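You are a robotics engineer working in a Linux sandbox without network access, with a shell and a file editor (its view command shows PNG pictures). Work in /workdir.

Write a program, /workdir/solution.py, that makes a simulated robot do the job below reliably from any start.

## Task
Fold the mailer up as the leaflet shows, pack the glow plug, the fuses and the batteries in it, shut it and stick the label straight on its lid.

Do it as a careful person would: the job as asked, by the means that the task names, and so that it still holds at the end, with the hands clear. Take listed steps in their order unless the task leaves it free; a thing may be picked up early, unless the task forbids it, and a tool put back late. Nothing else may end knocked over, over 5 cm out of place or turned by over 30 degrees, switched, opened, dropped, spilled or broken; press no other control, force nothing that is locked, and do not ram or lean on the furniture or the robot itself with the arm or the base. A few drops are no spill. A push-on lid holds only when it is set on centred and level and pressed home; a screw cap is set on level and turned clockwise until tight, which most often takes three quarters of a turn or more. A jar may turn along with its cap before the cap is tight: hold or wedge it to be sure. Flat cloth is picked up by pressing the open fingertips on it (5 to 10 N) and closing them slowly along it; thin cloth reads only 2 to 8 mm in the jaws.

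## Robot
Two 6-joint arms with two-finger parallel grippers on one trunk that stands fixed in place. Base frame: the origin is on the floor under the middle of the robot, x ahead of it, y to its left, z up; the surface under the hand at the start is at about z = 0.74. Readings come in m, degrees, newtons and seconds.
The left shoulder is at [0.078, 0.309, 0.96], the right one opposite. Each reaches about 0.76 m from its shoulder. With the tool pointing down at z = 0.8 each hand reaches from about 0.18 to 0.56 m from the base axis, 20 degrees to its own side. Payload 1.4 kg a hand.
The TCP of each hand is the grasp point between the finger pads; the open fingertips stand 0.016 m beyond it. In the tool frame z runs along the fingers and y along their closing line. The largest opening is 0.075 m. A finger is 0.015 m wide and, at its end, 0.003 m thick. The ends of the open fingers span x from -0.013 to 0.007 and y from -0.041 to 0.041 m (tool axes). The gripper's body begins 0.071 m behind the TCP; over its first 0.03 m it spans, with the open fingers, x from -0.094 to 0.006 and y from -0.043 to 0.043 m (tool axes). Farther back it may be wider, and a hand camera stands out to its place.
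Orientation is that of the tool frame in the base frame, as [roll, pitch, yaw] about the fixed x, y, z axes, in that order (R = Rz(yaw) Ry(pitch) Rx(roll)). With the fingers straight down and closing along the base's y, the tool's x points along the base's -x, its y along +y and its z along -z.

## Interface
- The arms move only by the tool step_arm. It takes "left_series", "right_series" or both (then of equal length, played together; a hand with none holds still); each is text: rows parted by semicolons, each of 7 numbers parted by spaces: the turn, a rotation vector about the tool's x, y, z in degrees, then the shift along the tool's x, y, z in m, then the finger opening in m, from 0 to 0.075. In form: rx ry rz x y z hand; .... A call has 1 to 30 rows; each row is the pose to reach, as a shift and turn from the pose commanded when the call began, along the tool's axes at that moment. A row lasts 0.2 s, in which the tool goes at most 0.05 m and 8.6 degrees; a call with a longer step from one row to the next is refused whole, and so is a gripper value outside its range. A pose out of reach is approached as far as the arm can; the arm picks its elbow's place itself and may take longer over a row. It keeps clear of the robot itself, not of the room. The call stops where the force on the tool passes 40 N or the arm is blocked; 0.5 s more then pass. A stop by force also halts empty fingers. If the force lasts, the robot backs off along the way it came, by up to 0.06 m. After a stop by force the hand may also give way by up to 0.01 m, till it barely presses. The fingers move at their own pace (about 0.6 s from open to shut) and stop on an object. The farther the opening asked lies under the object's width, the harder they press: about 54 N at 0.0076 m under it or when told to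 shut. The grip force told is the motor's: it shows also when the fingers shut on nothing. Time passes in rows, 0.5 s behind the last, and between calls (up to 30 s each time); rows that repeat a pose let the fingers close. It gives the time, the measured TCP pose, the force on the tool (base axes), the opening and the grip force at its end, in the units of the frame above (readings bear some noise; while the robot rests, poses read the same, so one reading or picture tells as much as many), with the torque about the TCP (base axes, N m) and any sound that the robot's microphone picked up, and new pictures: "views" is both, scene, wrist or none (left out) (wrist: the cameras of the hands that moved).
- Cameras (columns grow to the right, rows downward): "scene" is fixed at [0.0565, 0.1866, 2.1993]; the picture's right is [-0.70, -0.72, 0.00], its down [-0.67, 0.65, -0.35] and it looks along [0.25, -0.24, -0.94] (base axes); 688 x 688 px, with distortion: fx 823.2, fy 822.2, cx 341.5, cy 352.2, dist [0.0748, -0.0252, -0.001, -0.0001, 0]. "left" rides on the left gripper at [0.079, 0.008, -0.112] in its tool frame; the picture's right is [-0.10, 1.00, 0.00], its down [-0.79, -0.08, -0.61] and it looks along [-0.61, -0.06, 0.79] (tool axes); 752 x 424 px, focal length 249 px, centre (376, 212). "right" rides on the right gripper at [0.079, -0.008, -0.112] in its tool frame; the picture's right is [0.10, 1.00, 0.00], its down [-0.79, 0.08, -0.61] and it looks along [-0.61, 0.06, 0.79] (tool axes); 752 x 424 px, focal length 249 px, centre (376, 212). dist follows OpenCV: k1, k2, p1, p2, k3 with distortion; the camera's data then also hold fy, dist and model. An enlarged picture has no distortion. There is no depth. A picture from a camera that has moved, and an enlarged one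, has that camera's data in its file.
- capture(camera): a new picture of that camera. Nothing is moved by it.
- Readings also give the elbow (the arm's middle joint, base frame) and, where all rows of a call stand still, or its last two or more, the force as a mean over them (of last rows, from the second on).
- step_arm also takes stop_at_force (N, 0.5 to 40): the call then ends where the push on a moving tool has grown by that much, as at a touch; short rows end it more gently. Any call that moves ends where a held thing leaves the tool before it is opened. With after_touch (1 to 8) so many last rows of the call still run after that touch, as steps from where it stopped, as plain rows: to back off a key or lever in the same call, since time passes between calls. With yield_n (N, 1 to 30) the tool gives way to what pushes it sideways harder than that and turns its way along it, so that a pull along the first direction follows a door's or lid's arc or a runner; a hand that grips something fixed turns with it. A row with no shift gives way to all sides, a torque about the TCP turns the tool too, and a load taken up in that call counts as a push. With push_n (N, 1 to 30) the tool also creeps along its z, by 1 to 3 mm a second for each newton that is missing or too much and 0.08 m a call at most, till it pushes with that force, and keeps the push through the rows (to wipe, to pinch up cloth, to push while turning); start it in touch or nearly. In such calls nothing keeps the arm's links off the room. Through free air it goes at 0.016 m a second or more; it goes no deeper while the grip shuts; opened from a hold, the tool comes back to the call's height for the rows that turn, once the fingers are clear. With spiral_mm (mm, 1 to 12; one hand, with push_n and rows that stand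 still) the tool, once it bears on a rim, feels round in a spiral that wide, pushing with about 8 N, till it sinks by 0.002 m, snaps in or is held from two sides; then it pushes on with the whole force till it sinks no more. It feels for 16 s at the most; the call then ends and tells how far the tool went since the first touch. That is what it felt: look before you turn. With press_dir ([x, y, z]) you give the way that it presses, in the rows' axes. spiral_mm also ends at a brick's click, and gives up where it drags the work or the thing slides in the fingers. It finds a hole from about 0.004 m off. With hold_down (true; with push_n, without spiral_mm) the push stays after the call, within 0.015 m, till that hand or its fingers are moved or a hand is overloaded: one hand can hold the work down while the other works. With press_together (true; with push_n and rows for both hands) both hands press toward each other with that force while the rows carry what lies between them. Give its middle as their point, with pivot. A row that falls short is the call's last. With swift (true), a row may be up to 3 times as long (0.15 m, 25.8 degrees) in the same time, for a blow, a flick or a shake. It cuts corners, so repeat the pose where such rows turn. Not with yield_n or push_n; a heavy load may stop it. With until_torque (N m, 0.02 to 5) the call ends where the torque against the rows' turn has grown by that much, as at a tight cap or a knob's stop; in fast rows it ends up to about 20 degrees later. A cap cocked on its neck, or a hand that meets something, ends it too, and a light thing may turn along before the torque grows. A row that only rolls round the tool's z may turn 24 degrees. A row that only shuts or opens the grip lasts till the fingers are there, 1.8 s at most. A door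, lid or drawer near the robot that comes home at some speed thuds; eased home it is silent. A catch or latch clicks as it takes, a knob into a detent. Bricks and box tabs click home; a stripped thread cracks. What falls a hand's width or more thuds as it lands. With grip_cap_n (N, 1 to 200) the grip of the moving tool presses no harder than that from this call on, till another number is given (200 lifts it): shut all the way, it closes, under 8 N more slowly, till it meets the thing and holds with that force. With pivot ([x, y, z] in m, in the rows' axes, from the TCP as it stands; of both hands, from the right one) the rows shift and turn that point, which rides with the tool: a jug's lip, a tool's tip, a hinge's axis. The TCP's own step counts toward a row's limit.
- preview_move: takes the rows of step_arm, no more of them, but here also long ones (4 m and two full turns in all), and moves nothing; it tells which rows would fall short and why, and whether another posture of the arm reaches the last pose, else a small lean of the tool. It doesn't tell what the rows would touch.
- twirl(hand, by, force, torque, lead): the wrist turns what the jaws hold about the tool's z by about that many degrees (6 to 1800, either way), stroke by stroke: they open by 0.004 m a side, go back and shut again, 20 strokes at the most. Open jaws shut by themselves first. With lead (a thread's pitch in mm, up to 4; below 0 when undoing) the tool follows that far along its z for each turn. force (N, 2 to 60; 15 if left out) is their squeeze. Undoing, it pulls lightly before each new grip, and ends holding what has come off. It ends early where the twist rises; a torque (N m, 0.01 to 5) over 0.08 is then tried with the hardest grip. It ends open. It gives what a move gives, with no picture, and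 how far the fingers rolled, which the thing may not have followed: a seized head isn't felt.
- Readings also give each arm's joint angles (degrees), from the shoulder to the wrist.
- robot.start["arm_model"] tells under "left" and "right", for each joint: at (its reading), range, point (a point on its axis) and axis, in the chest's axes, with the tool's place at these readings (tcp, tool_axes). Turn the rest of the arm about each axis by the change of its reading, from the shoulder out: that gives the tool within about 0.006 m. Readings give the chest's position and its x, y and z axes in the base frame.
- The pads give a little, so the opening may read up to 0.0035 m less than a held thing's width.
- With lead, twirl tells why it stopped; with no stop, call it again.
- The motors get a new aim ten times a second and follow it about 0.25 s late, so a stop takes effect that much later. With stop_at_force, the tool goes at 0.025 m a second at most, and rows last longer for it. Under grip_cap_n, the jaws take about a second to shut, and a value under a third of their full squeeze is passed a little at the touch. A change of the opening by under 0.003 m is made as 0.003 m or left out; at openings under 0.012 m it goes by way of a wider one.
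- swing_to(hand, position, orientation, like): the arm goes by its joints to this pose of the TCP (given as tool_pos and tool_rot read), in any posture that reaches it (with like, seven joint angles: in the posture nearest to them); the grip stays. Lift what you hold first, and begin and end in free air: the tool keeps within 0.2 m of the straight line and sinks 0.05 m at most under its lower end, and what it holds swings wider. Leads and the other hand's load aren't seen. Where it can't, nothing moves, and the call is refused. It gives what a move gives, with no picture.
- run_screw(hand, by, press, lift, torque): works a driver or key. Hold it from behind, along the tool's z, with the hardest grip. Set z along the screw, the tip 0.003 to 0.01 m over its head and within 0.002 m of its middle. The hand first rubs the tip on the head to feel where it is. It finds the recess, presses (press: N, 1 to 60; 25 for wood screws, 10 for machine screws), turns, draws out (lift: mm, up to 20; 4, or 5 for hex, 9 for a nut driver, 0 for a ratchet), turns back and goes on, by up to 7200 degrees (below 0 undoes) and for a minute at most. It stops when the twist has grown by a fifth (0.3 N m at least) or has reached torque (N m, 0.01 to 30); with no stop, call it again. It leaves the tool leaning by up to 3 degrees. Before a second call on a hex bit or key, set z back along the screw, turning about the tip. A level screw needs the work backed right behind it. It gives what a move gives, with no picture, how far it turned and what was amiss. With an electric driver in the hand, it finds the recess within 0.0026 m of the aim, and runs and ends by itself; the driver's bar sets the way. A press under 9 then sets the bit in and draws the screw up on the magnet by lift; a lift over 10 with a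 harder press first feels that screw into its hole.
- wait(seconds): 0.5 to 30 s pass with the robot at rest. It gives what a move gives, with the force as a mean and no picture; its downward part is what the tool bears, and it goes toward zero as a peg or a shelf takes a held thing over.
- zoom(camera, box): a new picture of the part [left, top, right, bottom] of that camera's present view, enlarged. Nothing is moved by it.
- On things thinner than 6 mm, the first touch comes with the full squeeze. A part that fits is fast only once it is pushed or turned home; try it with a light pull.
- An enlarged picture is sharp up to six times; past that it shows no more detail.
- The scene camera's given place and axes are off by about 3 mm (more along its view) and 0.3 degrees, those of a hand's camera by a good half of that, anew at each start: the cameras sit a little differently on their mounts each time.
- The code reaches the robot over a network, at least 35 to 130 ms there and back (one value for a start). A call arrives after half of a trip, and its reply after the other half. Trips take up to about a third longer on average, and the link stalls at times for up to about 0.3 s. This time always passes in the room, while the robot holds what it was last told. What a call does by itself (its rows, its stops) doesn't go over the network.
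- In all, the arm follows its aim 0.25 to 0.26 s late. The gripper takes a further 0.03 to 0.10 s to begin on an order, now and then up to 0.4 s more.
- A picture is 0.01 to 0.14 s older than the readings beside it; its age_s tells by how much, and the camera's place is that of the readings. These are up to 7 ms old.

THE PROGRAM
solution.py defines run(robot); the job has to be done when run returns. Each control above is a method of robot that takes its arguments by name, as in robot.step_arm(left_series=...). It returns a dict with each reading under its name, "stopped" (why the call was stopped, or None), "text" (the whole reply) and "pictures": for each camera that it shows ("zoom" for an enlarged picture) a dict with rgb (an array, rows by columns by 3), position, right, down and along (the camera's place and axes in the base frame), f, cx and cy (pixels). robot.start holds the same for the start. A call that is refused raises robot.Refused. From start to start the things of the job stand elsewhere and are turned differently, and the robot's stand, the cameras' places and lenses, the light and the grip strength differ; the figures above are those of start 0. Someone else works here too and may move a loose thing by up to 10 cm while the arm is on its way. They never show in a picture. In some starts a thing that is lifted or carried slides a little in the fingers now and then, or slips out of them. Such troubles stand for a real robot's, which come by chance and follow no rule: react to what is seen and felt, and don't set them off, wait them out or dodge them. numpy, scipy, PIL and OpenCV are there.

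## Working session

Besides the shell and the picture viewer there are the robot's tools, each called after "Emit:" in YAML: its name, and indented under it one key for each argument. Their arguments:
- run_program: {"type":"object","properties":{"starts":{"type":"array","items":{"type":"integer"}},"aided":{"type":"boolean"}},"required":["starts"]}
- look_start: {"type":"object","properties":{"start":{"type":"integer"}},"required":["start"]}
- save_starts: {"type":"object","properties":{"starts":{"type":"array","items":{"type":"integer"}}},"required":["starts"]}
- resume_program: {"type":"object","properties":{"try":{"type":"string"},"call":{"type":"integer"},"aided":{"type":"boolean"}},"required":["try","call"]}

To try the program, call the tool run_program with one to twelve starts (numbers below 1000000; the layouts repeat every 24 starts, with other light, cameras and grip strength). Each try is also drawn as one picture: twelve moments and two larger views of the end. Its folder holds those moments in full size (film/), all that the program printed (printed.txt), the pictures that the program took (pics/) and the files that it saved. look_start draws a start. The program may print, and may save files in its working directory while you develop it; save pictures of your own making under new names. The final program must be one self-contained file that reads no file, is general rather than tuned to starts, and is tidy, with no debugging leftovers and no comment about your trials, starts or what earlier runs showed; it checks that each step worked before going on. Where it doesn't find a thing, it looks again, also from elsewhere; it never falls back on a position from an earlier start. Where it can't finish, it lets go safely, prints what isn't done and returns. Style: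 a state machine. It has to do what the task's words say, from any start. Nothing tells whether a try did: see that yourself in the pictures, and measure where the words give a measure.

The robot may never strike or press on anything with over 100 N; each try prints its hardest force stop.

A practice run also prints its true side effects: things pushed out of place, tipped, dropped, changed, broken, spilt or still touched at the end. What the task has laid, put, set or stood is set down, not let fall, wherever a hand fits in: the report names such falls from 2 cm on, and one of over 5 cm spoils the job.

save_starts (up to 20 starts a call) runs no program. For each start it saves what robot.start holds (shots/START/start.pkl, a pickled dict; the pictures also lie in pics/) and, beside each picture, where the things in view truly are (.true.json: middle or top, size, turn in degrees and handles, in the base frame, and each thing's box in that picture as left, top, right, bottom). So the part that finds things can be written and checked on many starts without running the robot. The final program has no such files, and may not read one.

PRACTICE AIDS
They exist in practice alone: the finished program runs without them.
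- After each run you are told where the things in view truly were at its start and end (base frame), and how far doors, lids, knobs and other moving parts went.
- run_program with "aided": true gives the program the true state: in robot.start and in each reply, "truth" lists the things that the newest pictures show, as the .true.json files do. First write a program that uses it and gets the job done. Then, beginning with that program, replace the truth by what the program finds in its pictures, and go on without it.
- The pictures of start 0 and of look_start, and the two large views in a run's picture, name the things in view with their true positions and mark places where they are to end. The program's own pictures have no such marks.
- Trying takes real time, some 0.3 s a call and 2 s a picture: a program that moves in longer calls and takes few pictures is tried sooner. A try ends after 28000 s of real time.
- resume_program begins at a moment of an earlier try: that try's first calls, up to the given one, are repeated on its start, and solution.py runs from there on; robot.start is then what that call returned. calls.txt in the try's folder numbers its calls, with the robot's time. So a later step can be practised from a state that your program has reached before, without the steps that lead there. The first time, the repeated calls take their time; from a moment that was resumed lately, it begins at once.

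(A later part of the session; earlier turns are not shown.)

```bash
cd /workdir; cat src/00_geom.py src/20_model.py src/30_vision.py; sed -n 300,330p src/10_arm.py; cat dev/mk.py
```

```text
"""Folds a roll-end mailer, packs three cartons in it, shuts it and labels it.

Lengths are in millimetres, angles in degrees and forces in newtons; heights count from the table top.
The mailer's frame has its origin under the middle of the base, +y towards the lid and +x to the right.
A hand's pose is that of the middle of its fingertips, with the tool's axes.
"""
import re
from collections import Counter
from itertools import product, takewhile

import cv2
import numpy as np
from scipy.ndimage import map_coordinates
from scipy.spatial import cKDTree
from scipy.spatial.transform import Rotation

TABLE_Z = 740.0
UP = np.array([0.0, 0.0, 1.0])
HANDS = ('left', 'right')


class Trouble(Exception):
    """A step did not go as it should."""


class OutOfReach(Trouble):
    """A hand cannot get to where a step needs it."""

    def __init__(self, arm):
        super().__init__('the %s hand cannot reach its place' % arm.name)


# ---------------------------------------------------------------- geometry

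def sin(a):
    return np.sin(np.radians(a))


def cos(a):
    return np.cos(np.radians(a))


def wrap(a, period=360):
    return (a + period / 2) % period - period / 2


def unit(v):
    return np.asarray(v, float) / np.linalg.norm(v)


def heading(a):
    return np.array([cos(a), sin(a), 0.0])


def bearing(v):
    return np.degrees(np.arctan2(v[1], v[0]))


def turn(v):
    """Rotation matrix of a rotation vector."""
    return cv2.Rodrigues(np.radians(np.asarray(v, float)))[0]


def turn_of(R):
    return np.degrees(Rotation.from_matrix(R).as_rotvec())


def pose(p=(0, 0, 0), R=None):
    T = np.eye(4)
    T[:3, 3] = p
    if R is not None:
        T[:3, :3] = R
    return T


def flat_pose(x, y, yaw):
    return pose([x, y, 0], turn(UP * yaw))


def inv(T):
    return pose(-T[:3, :3].T @ T[:3, 3], T[:3, :3].T)


def apply(T, X):
    return np.asarray(X, float) @ T[:3, :3].T + T[:3, 3]


def shifted(T, v):
    return pose(T[:3, 3] + v, T[:3, :3])


def blend(A, B, t):
    return pose(A[:3, 3] + (B[:3, 3] - A[:3, 3]) * t, A[:3, :3] @ turn(turn_of(A[:3, :3].T @ B[:3, :3]) * t))


def gap(A, B):
    """Distance and angle between two poses."""
    return np.linalg.norm(A[:3, 3] - B[:3, 3]), np.linalg.norm(turn_of(A[:3, :3].T @ B[:3, :3]))


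def rigid(axes):
    u, _, v = np.linalg.svd(np.array(axes, float).T)
    return u @ v


def attitude(camera, *leans):
    """Fingers down and the camera at a bearing; then the hand's top leans, by (bearing, angle) in turn."""
    R = np.column_stack([heading(camera), heading(camera - 90), -UP])
    for towards, angle in leans:
        R = turn(heading(towards + 90) * angle) @ R
    return R


def rectangle(x0, x1, y0, y1):
    return np.array([(x0, y0), (x1, y0), (x1, y1), (x0, y1)], float)


def outside(outline, X):
    """How far points lie outside a convex, anticlockwise outline (negative: inside)."""
    edge = np.roll(outline, -1, 0) - outline
    normal = np.c_[edge[:, 1], -edge[:, 0]] / np.linalg.norm(edge, axis=1)[:, None]
    return (X[..., :2] @ normal.T - (outline * normal).sum(1)).max(-1)


def slope(f, x, h=0.05):
    """Jacobian by differences."""
    y = f(x)
    return np.array([(f(x + h * e) - y) / h for e in np.eye(len(x))]).T


# ---------------------------------------------------------------- the mailer's shape

HALF = 1.4      # half the thickness of the card


def quarter(x, y, r, first):
    return [(x + r * cos(a), y + r * sin(a)) for a in first + np.linspace(0, 90, 5)]


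def cut_pattern():
    """For each panel: its parent, a point on its crease, the way away from the crease, and its outline."""
    flap = [(-77.7, 224.3), (77.7, 224.3)] + quarter(55.7, 255, 22, 0) + quarter(-55.7, 255, 22, 90)
    ear = [(90, 60), (138.5, 60), (142.5, 64), (142.5, 97), (118, 111), (90, 113)]
    wing = [(82, 117), (95, 120.3), (105, 127.3), (115, 139), (131.5, 163.5), (131.5, 201), (82, 218)]
    inner = [(158, -54), (214.7, -51), (214.7, 51), (158, 54)]
    panels = {'base': (None, (0, 0), (0, 1), rectangle(-93.2, 93.2, -56.6, 56.6)),
              'front': ('base', (0, -56.6), (0, -1), rectangle(-90, 90, -114.8, -56.6)),
              'back': ('base', (0, 56.6), (0, 1), rectangle(-90, 90, 56.6, 114.8)),
              'lid': ('back', (0, 114.8), (0, 1), rectangle(-82, 82, 114.8, 224.3)),
              'flap': ('lid', (0, 224.3), (0, 1), flap)}
    for s, side in ((1, 'right '), (-1, 'left ')):
        def mirrored(outline, t=1):
            return (np.array(outline) * (s, t))[::s * t]
        panels[side + 'front ear'] = ('front', (s * 90, 0), (s, 0), mirrored(ear, -1))
        panels[side + 'back ear'] = ('back', (s * 90, 0), (s, 0), mirrored(ear))
        panels[side + 'outer'] = ('base', (s * 93.2, 0), (s, 0), mirrored(rectangle(93.2, 151.2, -58.2, 58.2)))
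        panels[side + 'top'] = (side + 'outer', (s * 151.2, 0), (s, 0), mirrored(rectangle(151.2, 158, -55, 55)))
        panels[side + 'inner'] = (side + 'top', (s * 158, 0), (s, 0), mirrored(inner))
        panels[side + 'wing'] = ('lid', (s * 82, 0), (s, 0), mirrored(wing))
    return ({n: p[0] for n, p in panels.items()}, {n: np.r_[p[1], 0.0] for n, p in panels.items()},
            {n: np.r_[p[2], 0.0] for n, p in panels.items()}, {n: np.array(p[3], float) for n, p in panels.items()})


PARENT, CREASE, AWAY, OUTLINE = cut_pattern()
PANELS = list(PARENT)
SLOTS = [rectangle(x - 2.2, x + 2.2, y - 12, y + 12) for x in (-86.2, 86.2) for y in (-30, 30)]


def panel_frames(angles):
    """Where each panel's flat coordinates lie in the mailer's frame at these crease angles."""
    frames = {'base': pose(UP * HALF)}
    for name in PANELS[1:]:
        away = AWAY[name]
        R = turn(np.array([away[1], -away[0], 0]) * angles[name])
        frames[name] = frames[PARENT[name]] @ pose(CREASE[name] - R @ CREASE[name], R)
    return frames


def edge_samples(spacing=4):
    """Points along all cut edges and creases: panel number, place, tangent, outward normal, is a crease."""
    samples = []
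    loops = [(name, OUTLINE[name], 1) for name in PANELS] + [('base', slot, -1) for slot in SLOTS]
    for name, outline, sign in loops:
        joined = [other for other in PANELS if PARENT[other] == name or PARENT[name] == other]
        for a, b in zip(outline, np.roll(outline, -1, 0)):
            along = unit(b - a)
            out = sign * np.array([along[1], -along[0]])
            n = max(1, int(np.linalg.norm(b - a) / spacing))
            for p in a + np.outer((np.arange(n) + 0.5) / n, b - a):
                notch = name == 'front' and abs(p[0]) < 12 and p[1] < -114
                tab = name.endswith('inner') and abs(p[0]) > 214 and 18 < abs(p[1]) < 42
                beyond = [other for other in joined if outside(OUTLINE[other], p + out / 2) < 0]
                if not notch and beyond in ([], [PARENT[name]]):
                    samples.append([PANELS.index(name), *(p + out * 3 * tab), 0, *along, 0, *out, 0, len(beyond)])
    samples = np.array(samples)
    return samples[:, 0].astype(int), samples[:, 1:4], samples[:, 4:7], samples[:, 7:10], samples[:, 10] > 0


EDGE_PANEL, EDGE_POINT, EDGE_TANGENT, EDGE_OUT, EDGE_IS_CREASE = edge_samples()


def card_met(frames, eye, X, skip=None):
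    """For rays from the eye through points X: how far along (1 at X) each first meets card, and which panel."""
    depth, which = np.full(len(X), np.inf), np.full(len(X), -1)
    for i, name in enumerate(PANELS):
        back = inv(frames[name])
        origin = apply(back, eye)
        rays = apply(back, X) - origin
        t = (np.sign(origin[2]) * HALF - origin[2]) / np.where(abs(rays[:, 2]) < 1e-9, 1e-9, rays[:, 2])
        spot = origin + t[:, None] * rays
        met = (t > 0) & (t < depth) & (outside(OUTLINE[name], spot) < 0)
        if name == 'base':
            met &= outside(SLOTS[-1], abs(spot)) > 0
        if skip is not None:
            met &= skip != i
        depth[met], which[met] = t[met], i
    return depth, which



def card_distance(angles, X):
    """How near points in the mailer's frame come to the card."""
    nearest = np.inf
    for name, F in panel_frames(angles).items():
        Y = apply(inv(F), X)
        Y = Y[abs(Y[:, 2]) < 40]
        nearest = min(nearest, np.hypot(np.maximum(outside(OUTLINE[name], Y), 0), Y[:, 2]).min(initial=40))
    return nearest

# ---------------------------------------------------------------- pictures

class Picture:
    """One picture with its camera's data, and the colour measures that tell card from the rest."""

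    def __init__(self, data, camera, arm):
        self.camera = camera
        self.rgb = np.asarray(data['rgb'])
        self.size = np.array(self.rgb.shape[1::-1])
        self.focal = np.array([data['f'], data.get('fy', data['f'])])
        self.centre = np.array([data['cx'], data['cy']]) - 0.5
        self.distortion = data.get('dist')
        self.pose = pose(np.array(data['position']) * 1000 - UP * TABLE_Z,
                         rigid([data['right'], data['down'], data['along']]))
        self.log = np.log(cv2.GaussianBlur(self.rgb.astype(np.float32), (0, 0), 0.8) + 10)
        self.light = self.log.mean(2)
        self.warmth = self.log[..., 0] - self.log[..., 2]
        counts, edges = np.histogram(self.warmth[self.light > 4.2], np.arange(-0.4, 0.4, 0.02))
        self.card_warmth = edges[counts.argmax()] + 0.25
        self.dark = 3.8 if camera == 'scene' else np.median(self.light[300:380, 320:430]) + 0.35
        self.own_hand = np.zeros_like(self.light)       # where the hand that carries the camera hides the view
        for part in hand_parts(arm.width) if arm else ():
            corners = self.pixels(apply(arm.reading, part), self.pose).round().astype(np.int32)
            cv2.fillConvexPoly(self.own_hand, cv2.convexHull(corners), 1)
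        self.own_hand = cv2.dilate(self.own_hand, np.ones((7, 7)))

    def pixels(self, X, C):
        """Where points appear to a camera whose pose, in the points' frame, is C."""
        Y = (X - C[:3, 3]) @ C[:3, :3]
        x = Y[..., :2] / np.maximum(Y[..., 2:], 1)
        if self.distortion is not None:
            k1, k2, p1, p2, k3 = self.distortion
            r, a, b = np.minimum((x * x).sum(-1, keepdims=True), 1), x[..., :1], x[..., 1:]
            x = x * (1 + k1 * r + k2 * r ** 2 + k3 * r ** 3) + np.concatenate(
                [2 * p1 * a * b + p2 * (r + 2 * a * a), p1 * (r + 2 * b * b) + 2 * p2 * a * b], -1)
        return x * self.focal + self.centre

    def is_card(self):
        green = (self.log[..., 0] - self.log[..., 1]) / np.maximum(self.warmth, 0.01)
        return (self.warmth > self.card_warmth) & (self.warmth < self.card_warmth + 0.75) & (green < 0.6) & (self.light > 3.8)

    def shows(self, U, border=3):
        return ((U > border) & (U < self.size - 1 - border)).all(-1)

    @staticmethod
    def sample(layer, U):
        return map_coordinates(layer, [U[..., 1], U[..., 0]], order=1, mode='nearest')


def edge_places(angles, chosen, faces):
    """Edge samples in the mailer's frame, on the given faces of the card, and their panels' axes."""
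    frames = panel_frames(angles)
    F = np.array([frames[name] for name in PANELS])[EDGE_PANEL[chosen]]
    local = EDGE_POINT[chosen] + np.outer(faces, UP * HALF)
    return np.einsum('nij,nj->ni', F[:, :3, :3], local) + F[:, :3, 3], F[:, :3, :3]


def edges_in_view(picture, C, angles):
    """The edge samples a camera sees: number, face, pixel, outward normal, and whether no card lies behind."""
    eye, frames = C[:3, 3], panel_frames(angles)
    X, R = edge_places(angles, slice(None), np.zeros(len(EDGE_PANEL)))
    distance = np.linalg.norm(eye - X, axis=1)
    facing = ((eye - X) * R[:, :, 2]).sum(1) / distance
    faces = np.sign(facing)
    X = X + faces[:, None] * HALF * R[:, :, 2]
    U = picture.pixels(X, C)
    along = picture.pixels(X + np.einsum('nij,nj->ni', R, EDGE_TANGENT), C) - U
    out = picture.pixels(X + np.einsum('nij,nj->ni', R, EDGE_OUT), C) - U
    length = np.linalg.norm(along, axis=1) + 1e-9
    N = np.c_[along[:, 1], -along[:, 0]] / length[:, None]
    N *= np.sign((N * out).sum(1))[:, None]
    folded = np.array([abs(angles.get(name, 0)) > 35 for name in PANELS])[EDGE_PANEL]
    seen = np.flatnonzero(((X - eye) @ C[:3, 2] > 25) & picture.shows(U) & (abs(facing) > 0.08)
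                          & (length * distance > 0.25 * picture.focal[0]) & (folded | ~EDGE_IS_CREASE))
    seen = seen[(1 - card_met(frames, eye, X[seen], EDGE_PANEL[seen])[0]) * distance[seen] < 1.5]
    beyond = X[seen] + (N[seen] @ C[:3, :2].T) * (3.5 + distance[seen, None] / picture.focal[0])
    return seen, faces[seen], U[seen], N[seen], card_met(frames, eye, beyond)[1] < 0


def edge_candidates(picture, U, N, rim, reach):
    """Along each normal: where edges lie, how strong they are, and whether a hand hides the place."""
    s = np.arange(-reach - 1.5, reach + 1.6, 0.5)
    line = U[:, None] + s[None, :, None] * N[:, None]
    warmth, light = picture.sample(picture.warmth, line), picture.sample(picture.light, line)
    card = (warmth > picture.card_warmth) & (light > 3.4)
    rim_step = (warmth[:, :-4] - warmth[:, 4:]) * card[:, :-4]
    inner_step = 2 * abs(light[:, :-4] - light[:, 4:]) * card[:, :-4]
    step = np.where(rim[:, None], rim_step, inner_step)
    before, middle, after = step[:, :-2], step[:, 1:-1], step[:, 2:]
    own_hand = picture.sample(picture.own_hand, line) > 0.5
    peak = (middle >= before) & (middle > after) & (middle > 0.12) & ~own_hand[:, 3:-3]
    place = s[3:-3] + 0.25 * (before - after) / np.minimum(before - 2 * middle + after, -1e-6)
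    hidden = (own_hand | (light < picture.dark) & ~card)[:, abs(s) < 4].any(1)
    return np.where(peak, place, 0), peak * np.minimum(middle / 0.25, 1), hidden


class View:
    """A picture and the pose that its camera is thought to have in the mailer's frame."""

    def __init__(self, picture, C):
        self.picture, self.C = picture, C
        self.pivot = np.zeros(3) if picture.camera == 'scene' else C[:3, 3] + 150 * C[:3, 2]

    def nudged(self, x):
        R = turn(x[3:6])
        return pose(self.pivot + R @ (self.C[:3, 3] - self.pivot) + x[:3], R @ self.C[:3, :3])

    def nudge_to(self, C):
        D = C @ inv(self.C)
        return np.r_[apply(D, self.pivot) - self.pivot, turn_of(D[:3, :3])]


class EdgeFit:
    """Fits the cameras' poses in the mailer's frame, and the loose creases' angles, to the edges in pictures."""

    def __init__(self, views, spread, angles, loose, nudges, reaches):
        self.views, self.first_angles, self.loose, self.n = views, angles, dict(loose), len(spread)
        self.x = np.r_[nudges, np.zeros(len(loose))]
        self.prior = np.diag(np.r_[np.zeros(self.n), [1 / loose[name] ** 2 for name in self.loose]])
        self.prior[:self.n, :self.n] = np.linalg.inv(spread)
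        for reach in reaches:
            self.improve(reach)
        self.angles = self.angles_at(self.x[self.n:])
        self.merit = self.matched - self.missed - self.x @ self.prior @ self.x

    def angles_at(self, changes):
        return {**self.first_angles, **{name: self.first_angles[name] + c for name, c in zip(self.loose, changes)}}

    def evidence(self, number, reach):
        """For the edges in one view: their Jacobian, which are rims, and what the picture has near them."""
        view, columns = self.views[number], np.r_[6 * number:6 * number + 6, self.n:len(self.x)]
        x = self.x[columns]
        edges = edges_in_view(view.picture, view.nudged(x), self.angles_at(x[6:]))
        seen, faces, U, N, rim = [part[edges[-1] | (reach <= 12)] for part in edges]

        def offsets(x):
            X = edge_places(self.angles_at(x[6:]), seen, faces)[0]
            return ((view.picture.pixels(X, view.nudged(x)) - U) * N).sum(1)

        J = np.zeros((len(seen), len(self.x)))
        J[:, columns] = slope(offsets, x)
        return (J, rim, *edge_candidates(view.picture, U, N, rim, reach), EDGE_PANEL[seen], U, np.full(len(U), number))

    def improve(self, reach):
        parts = zip(*[self.evidence(number, reach) for number in range(len(self.views))])
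        J, rim, place, strength, hidden, panel, U, number = map(np.concatenate, parts)
        change, each = np.zeros(len(self.x)), np.arange(len(J))
        for scale in reach * np.array([0.7, 0.5, 0.4, 0.3, 0.3]):
            score = strength / (1 + ((place - (J @ change)[:, None]) / scale) ** 2) ** 2
            best = score.argmax(1)
            weight = score[each, best] * np.where(rim, 1, 0.5) / (4 * scale ** 2 + 1)
            H = J.T @ (J * weight[:, None]) + self.prior
            change = np.linalg.solve(H, J.T @ (weight * place[each, best]) - self.prior @ self.x)
        self.x = self.x + change
        self.covariance = np.linalg.inv(H)
        good = (strength[each, best] > 0) & (abs(place[each, best] - J @ change) < 1.5)
        bad = ~good & ~hidden & rim
        self.matched, self.missed = int(good.sum()), int(bad.sum())
        self.astray = [name for n, name in enumerate(PANELS) if bad[panel == n].sum() > 10 + (good & rim)[panel == n].sum()]
        self.marks = U, good, rim, hidden, number


# ---------------------------------------------------------------- what is known

UNSURE = 10     # a crease's doubt from which on any angle is tried for it


def shapes(name):
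    """The angles that are worth trying for a crease, for a side's three creases together, and for the lid with its flap."""
    side, _, part = name.partition(' ')
    if part == 'outer':
        return [{side + ' outer': outer, side + ' top': top, side + ' inner': inner} for outer, top, inner in
                ((0, 14, 0), (18, 16, 4), (35, 20, 8), (52, 22, 10), (52, 38, 40), (55, 48, 62), (72, 45, 50), (90, 50, 50), (90, 84, 96))]
    ajar = [{'lid': angle, 'flap': 58} for angle in range(20, 71, 10) if name == 'lid']
    return [] if part in ('top', 'inner') else [{name: angle} for angle in range(0, 111, 10)] + ajar


class Tracker:
    """A Kalman filter on the arms' joint offsets, the cameras' mounts and the mailer's place; and its creases."""

    OFFSETS = {'left': slice(0, 6), 'right': slice(9, 15)}
    MOUNTS = {'left': slice(6, 9), 'right': slice(15, 18)}
    SCENE, PLACE = slice(18, 24), slice(24, 27)
    MEANS = {'left': slice(27, 33), 'right': slice(33, 39)}     # about these the offsets vary with the posture
    VARIATION = 0.9
    UNMODELLED = np.array([1.0, 1.0, 1.0, 0.25, 0.25, 0.25])
    SURPRISE = np.diag(([1.0] * 6 + [0] * 3) * 2 + [0] * 6 + [6, 6, 2] + [0] * 12) ** 2

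    def __init__(self, rig):
        self.rig = rig
        self.x = np.zeros(39)
        self.P = np.diag(([0] * 6 + [1.2] * 3) * 2 + [3, 3, 5, 0.3, 0.3, 0.3, 100, 100, 30] + [1.2, 1.2, 1.5, 2, 2, 2] * 2) ** 2
        for name in HANDS:
            self.drift(name, 0)
        self.angles = {name: 0.0 for name in PANELS[1:]}
        self.doubt = {name: 0.0 for name in PANELS[1:]}
        self.fixed = set()      # the creases that are locked
        self.postures = {name: arm.angles for name, arm in rig.arms.items()}

    @property
    def M(self):
        return flat_pose(*self.x[self.PLACE])

    def place(self, x, y, yaw, shift=10, twist=3):
        """The mailer is now about here."""
        self.x[self.PLACE] = x, y, yaw
        self.P[self.PLACE, :] = self.P[:, self.PLACE] = 0
        self.disturb(shift, twist)

    def follow(self, spot, place, twist):
        """A spot of the mailer has been taken to this place, and the mailer turned by this much."""
        yaw = self.x[self.PLACE][2] + twist
        self.place(*(place - turn(UP * yaw) @ spot)[:2], yaw)

    def disturb(self, shift, twist):
        self.P[self.PLACE, self.PLACE] += np.diag([shift, shift, twist]) ** 2

    def drift(self, name, kept):
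        """An arm has moved: its offsets keep only this share of their difference from their means."""
        joints, F = self.OFFSETS[name], np.eye(len(self.x))
        F[joints, joints], F[joints, self.MEANS[name]] = np.eye(6) * kept, np.eye(6) * (1 - kept)
        self.x, self.P = F @ self.x, F @ self.P @ F.T
        self.P[joints, joints] += np.eye(6) * (1 - kept ** 2) * self.VARIATION ** 2

    def camera(self, picture, x=None):
        """The true pose of the camera that has just taken this picture."""
        x = self.x if x is None else x
        if picture.camera == 'scene':
            error = x[self.SCENE]
            return picture.pose @ pose(error[:3], turn(error[3:]))
        arm = self.rig.arms[picture.camera]
        mount = inv(arm.forward(arm.angles)) @ picture.pose
        return arm.true_pose(x[self.OFFSETS[arm.name]]) @ mount @ pose(x[self.MOUNTS[arm.name]])

    def search(self, picture, middle, span, twist):
        """The place (x, y, yaw) within these bounds at which the mailer's shape covers the most card."""
        C = self.camera(picture)
        frames = panel_frames(self.angles)
        X, R = edge_places(self.angles, slice(None, None, 5), np.zeros(len(EDGE_PANEL[::5])))
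        out = np.einsum('nij,nj->ni', R, EDGE_OUT[::5])
        bare = card_met(frames, apply(inv(self.M), C[:3, 3]), X + 12 * out)[1] < 0
        points = np.vstack([X - 12 * out, (X + 12 * out)[bare]])
        weights = np.r_[np.ones(len(X)), -np.ones(bare.sum())]
        card = np.where(picture.is_card(), 1, -0.4).astype(np.float32)

        def best(middle, span, twist, step):
            blur = 0.4 * step * picture.focal[0] / np.linalg.norm(C[:3, 3] - [*middle[:2], 0])
            layer = cv2.copyMakeBorder(cv2.GaussianBlur(card, (0, 0), blur), 1, 1, 1, 1, cv2.BORDER_CONSTANT, 0)
            steps = np.arange(-span, span + 1, step)
            places = np.array([(middle[0] + x, middle[1] + y, 0) for x in steps for y in steps])
            found = []
            for yaw in middle[2] + np.arange(-twist, twist + 1, step / 2):
                U = picture.pixels(places[:, None] + points @ turn(UP * yaw).T, C)
                U = np.clip(U + 1.5, 0, picture.size + 1).astype(int)
                scores = layer[U[..., 1], U[..., 0]] @ weights
                found.append((scores.max(), *places[scores.argmax(), :2], yaw))
            return sorted(found, reverse=True)

        return max(best(rough[1:], 18, 9, 6)[0] for rough in best(middle, span, twist, 20)[:5])[1:]

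    def expect(self, angles, doubt):
        """These creases have been bent, to about these angles."""
        for name in set(angles) - self.fixed:
            self.angles[name], self.doubt[name] = angles[name], max(doubt, self.doubt[name])

    def know(self, angles, doubt):
        """These creases are held at these angles; without any doubt, for good."""
        self.angles.update(angles)
        self.doubt.update(dict.fromkeys(angles, doubt))
        self.fixed.update(angles if doubt == 0 else ())

    def fit(self, pictures):
        """The best fit of the mailer to pictures, near where it is thought to be, and the filter's state after it."""
        def relative(picture, x):
            return inv(flat_pose(*x[self.PLACE])) @ self.camera(picture, x)

        views = [View(picture, relative(picture, self.x)) for picture in pictures]
        J = slope(lambda x: np.concatenate([view.nudge_to(relative(view.picture, x)) for view in views]), self.x)
        loose = {name: max(doubt, 3) for name, doubt in self.doubt.items()
                 if name not in self.fixed and (doubt > 1.5 or abs(self.angles[name]) > 8)}
        guesses = []
        for P, reaches, odds in ((self.P, [12], 15), (self.P + self.SURPRISE, [30, 20, 12], 0), (self.P + self.SURPRISE, [12], 0)):
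            spread = J @ P @ J.T + np.diag(np.tile(self.UNMODELLED, len(views)) ** 2)
            fit = EdgeFit(views, spread, self.angles, loose, np.zeros(len(J)), reaches + [8, 5, 3, 3])
            guesses.append((fit.merit + odds, fit, P, spread))
        _, fit, P, spread = max(guesses, key=lambda guess: guess[0])
        for name in PANELS[1:]:
            if loose.get(name, 0) >= UNSURE or name in set(fit.astray) - self.fixed and fit.matched > fit.missed:
                for shape in shapes(name):
                    if max(abs(angle - fit.angles[crease]) for crease, angle in shape.items()) > 5:
                        loose.update({crease: max(6, loose.get(crease, 0)) for crease in shape})
                        other = EdgeFit(views, spread, {**fit.angles, **shape}, loose, fit.x[:fit.n], [8, 8, 5, 3, 3])
                        fit = other if other.merit > fit.merit + 8 and other.matched > fit.matched + 4 else fit
        gain = P @ J.T @ np.linalg.inv(spread)
        return fit, self.x + gain @ fit.x[:fit.n], P - gain @ (spread - fit.covariance[:fit.n, :fit.n]) @ gain.T

    def observe(self, *pictures):
        """Fits the mailer to pictures just taken, seeks it if it is not where it was, and tells whether it was found."""
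        for name in [picture.camera for picture in pictures if picture.camera in HANDS]:
            now = self.rig.arms[name].angles
            moved, self.postures[name] = abs(now - self.postures[name]), now
            self.drift(name, 1 / np.hypot(1, 0.11 + 0.014 * moved + 0.009 * moved.max()))
        known = self.x.copy(), self.P.copy()
        fit, x, P = self.fit(pictures)
        for camera in ('scene',) + HANDS:
            if fit.missed > 0.25 * fit.matched:
                self.place(*self.search(self.rig.picture(camera), known[0][self.PLACE], 120, 90), 8, 3)
                other = self.fit(pictures)
                fit, x, P = other if other[0].merit > fit.merit + 30 else (fit, x, P)
        self.last_fit = fit
        if fit.matched < 50 or fit.missed > 0.45 * fit.matched:
            self.x, self.P = known
            return False
        self.x, self.P = x, P
        self.angles.update(fit.angles)
        for (name, doubt), variance in zip(fit.loose.items(), fit.covariance.diagonal()[fit.n:]):
            self.doubt[name] = min(doubt, 3 * variance ** 0.5 + 0.2 * doubt)
        for name, arm in self.rig.arms.items():
            change = self.x[self.OFFSETS[name]] - arm.offset
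            arm.offset, arm.aim = arm.offset + change, arm.aim + change
        return True
    def picture(self, camera):
        self.rest()
        return Picture(self.take(self.robot.capture(camera=camera))['pictures'][camera], camera, self.arms.get(camera))

# usage: mk.py exp.py [run:statename ...]   builds solution.py from src + overlay + exp, embedding saved states
import sys,glob,zlib,base64,os
s=''.join(open(f).read() for f in sorted(glob.glob('/workdir/src/*.py')))
if len(sys.argv)>1:
    s+=open('/workdir/dev/over.py').read()+open('/workdir/dev/'+sys.argv[1]).read()
    for a in sys.argv[2:]:
        r,n=a.split(':')
        for f in sorted(glob.glob('/workdir/runs/%s_*/state_%s*_%s.pkl'%(r.split('@')[0].zfill(3),''.join(r.split('@')[1:]),n))):
            _,st,t,_=os.path.basename(f).split('_',3);d=os.path.dirname(f)
            s+='STATES[(%s,%s)]=%r\n'%(st,t,base64.b64encode(zlib.compress(open(f,'rb').read())))
            print(os.path.basename(d),os.path.basename(f))
else: s=''.join(l for l in s.splitlines(True) if not l.strip().startswith(('LOG(','REP(')))
open('/workdir/solution.py','w').write(s);compile(s,'solution.py','exec')
```

```bash
cd /workdir && ls && wc -l src/* && cat dev/mk.py && grep -n "marks\|last_fit" -r src dev/*.py
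```

```text
dev
fit
obs
old
pics
runs
shots
solution.py
src
start0
   129 src/00_geom.py
   303 src/10_arm.py
    99 src/20_model.py
   322 src/30_vision.py
   144 src/35_things.py
   392 src/38_moves.py
   598 src/40_skills.py
   291 src/45_goods.py
   161 src/50_plan.py
   352 src/60_job.py
  2791 total
# usage: mk.py exp.py [run:statename ...]   builds solution.py from src + overlay + exp, embedding saved states
import sys,glob,zlib,base64,os
s=''.join(open(f).read() for f in sorted(glob.glob('/workdir/src/*.py')))
if len(sys.argv)>1:
    s+=open('/workdir/dev/over.py').read()+open('/workdir/dev/'+sys.argv[1]).read()
    for a in sys.argv[2:]:
        r,n=a.split(':')
        for f in sorted(glob.glob('/workdir/runs/%s_*/state_%s*_%s.pkl'%(r.split('@')[0].zfill(3),''.join(r.split('@')[1:]),n))):
            _,st,t,_=os.path.basename(f).split('_',3);d=os.path.dirname(f)
            s+='STATES[(%s,%s)]=%r\n'%(st,t,base64.b64encode(zlib.compress(open(f,'rb').read())))
            print(os.path.basename(d),os.path.basename(f))
else: s=''.join(l for l in s.splitlines(True) if not l.strip().startswith(('LOG(','REP(')))
open('/workdir/solution.py','w').write(s);compile(s,'solution.py','exec')
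src/30_vision.py:161:        self.marks = U, good, rim, hidden, number
src/30_vision.py:311:        self.last_fit = fit
src/35_things.py:74:                marks = np.vstack([np.linspace(a, b, 2 + int(np.linalg.norm(b - a)))
src/35_things.py:76:                share = (cKDTree(rim).query(marks)[0] < tolerance + 0.5).mean()
src/38_moves.py:49:        self.marks = (60, 100, 125)     # the angles at which the hand checks that it keeps its way
src/38_moves.py:171:    bend.marks = (45, 75, 100, 125)
src/38_moves.py:337:        bend.marks = (60, 85, 97, 108, 118, 128)
src/40_skills.py:261:        marks = [bend.start] + [mark for mark in bend.marks if bend.start + 20 < mark < goal - 12] + [goal] * 4
src/40_skills.py:262:        for start, mark in zip(marks, marks[1:]):
dev/over.py:85:    before = self.x[24:27].copy(); A = dict(self.angles); t0 = time.time(); ok = _observe(self, *pictures); f = self.last_fit; DEV.k += 1
dev/over.py:95:    for u, g, s, h, n in zip(*f.marks): cv2.circle(I[n], tuple(np.round(u).astype(int).tolist()), 1, ((0, 255, 0) if s else (255, 200, 0)) if g else ((128, 128, 128) if h else (0, 0, 255) if s else (255, 0, 255)), -1)
dev/replay.py:11:        b=k.x.copy();ok=k.observe(*pics);x,P=k.x,k.P;f=k.last_fit;tm+=f.matched;tq+=f.missed
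dev/t10.py:7:        k.x,k.P=x.copy(),P.copy();k.angles['front']=t+d;k.observe(p,{'front':20});f=k.last_fit;o.append('%.0f:%d/%d'%(f.angles['front'],f.matched,f.missed))
dev/t15.py:12:    k.observe(*P);g=k.last_fit;print('after',tips(k),g.x,g.matched,g.missed)
dev/t44.py:18:    U,good,rim,hid,_=g.marks; im=cv2.resize(cv2.imread('runs/117_start122/pics/%d_right.png'%n),None,fx=2,fy=2)
dev/t7.py:6:    o=[e(np.array(x)),ok,k.last_fit.matched,k.last_fit.missed,e(k.x[24:])]
dev/t7.py:7:    for h in HANDS: o+=[k.observe(Picture(r.start['pictures'][h],h)),k.last_fit.matched,k.last_fit.missed]
dev/t8.py:7:    t=time.time();ok=k.observe(p);f=k.last_fit;print(i,p.camera,ok,'%.2f %.2f'%(p.dark,time.time()-t),f.matched,f.missed,f.x,k.x[24:],k.x[:6],k.x[9:15])
dev/x17.py:9:    marks=[roll.start,90,130,170,210,250]
dev/x17.py:10:    for a,b in zip(marks,marks[1:]):
```

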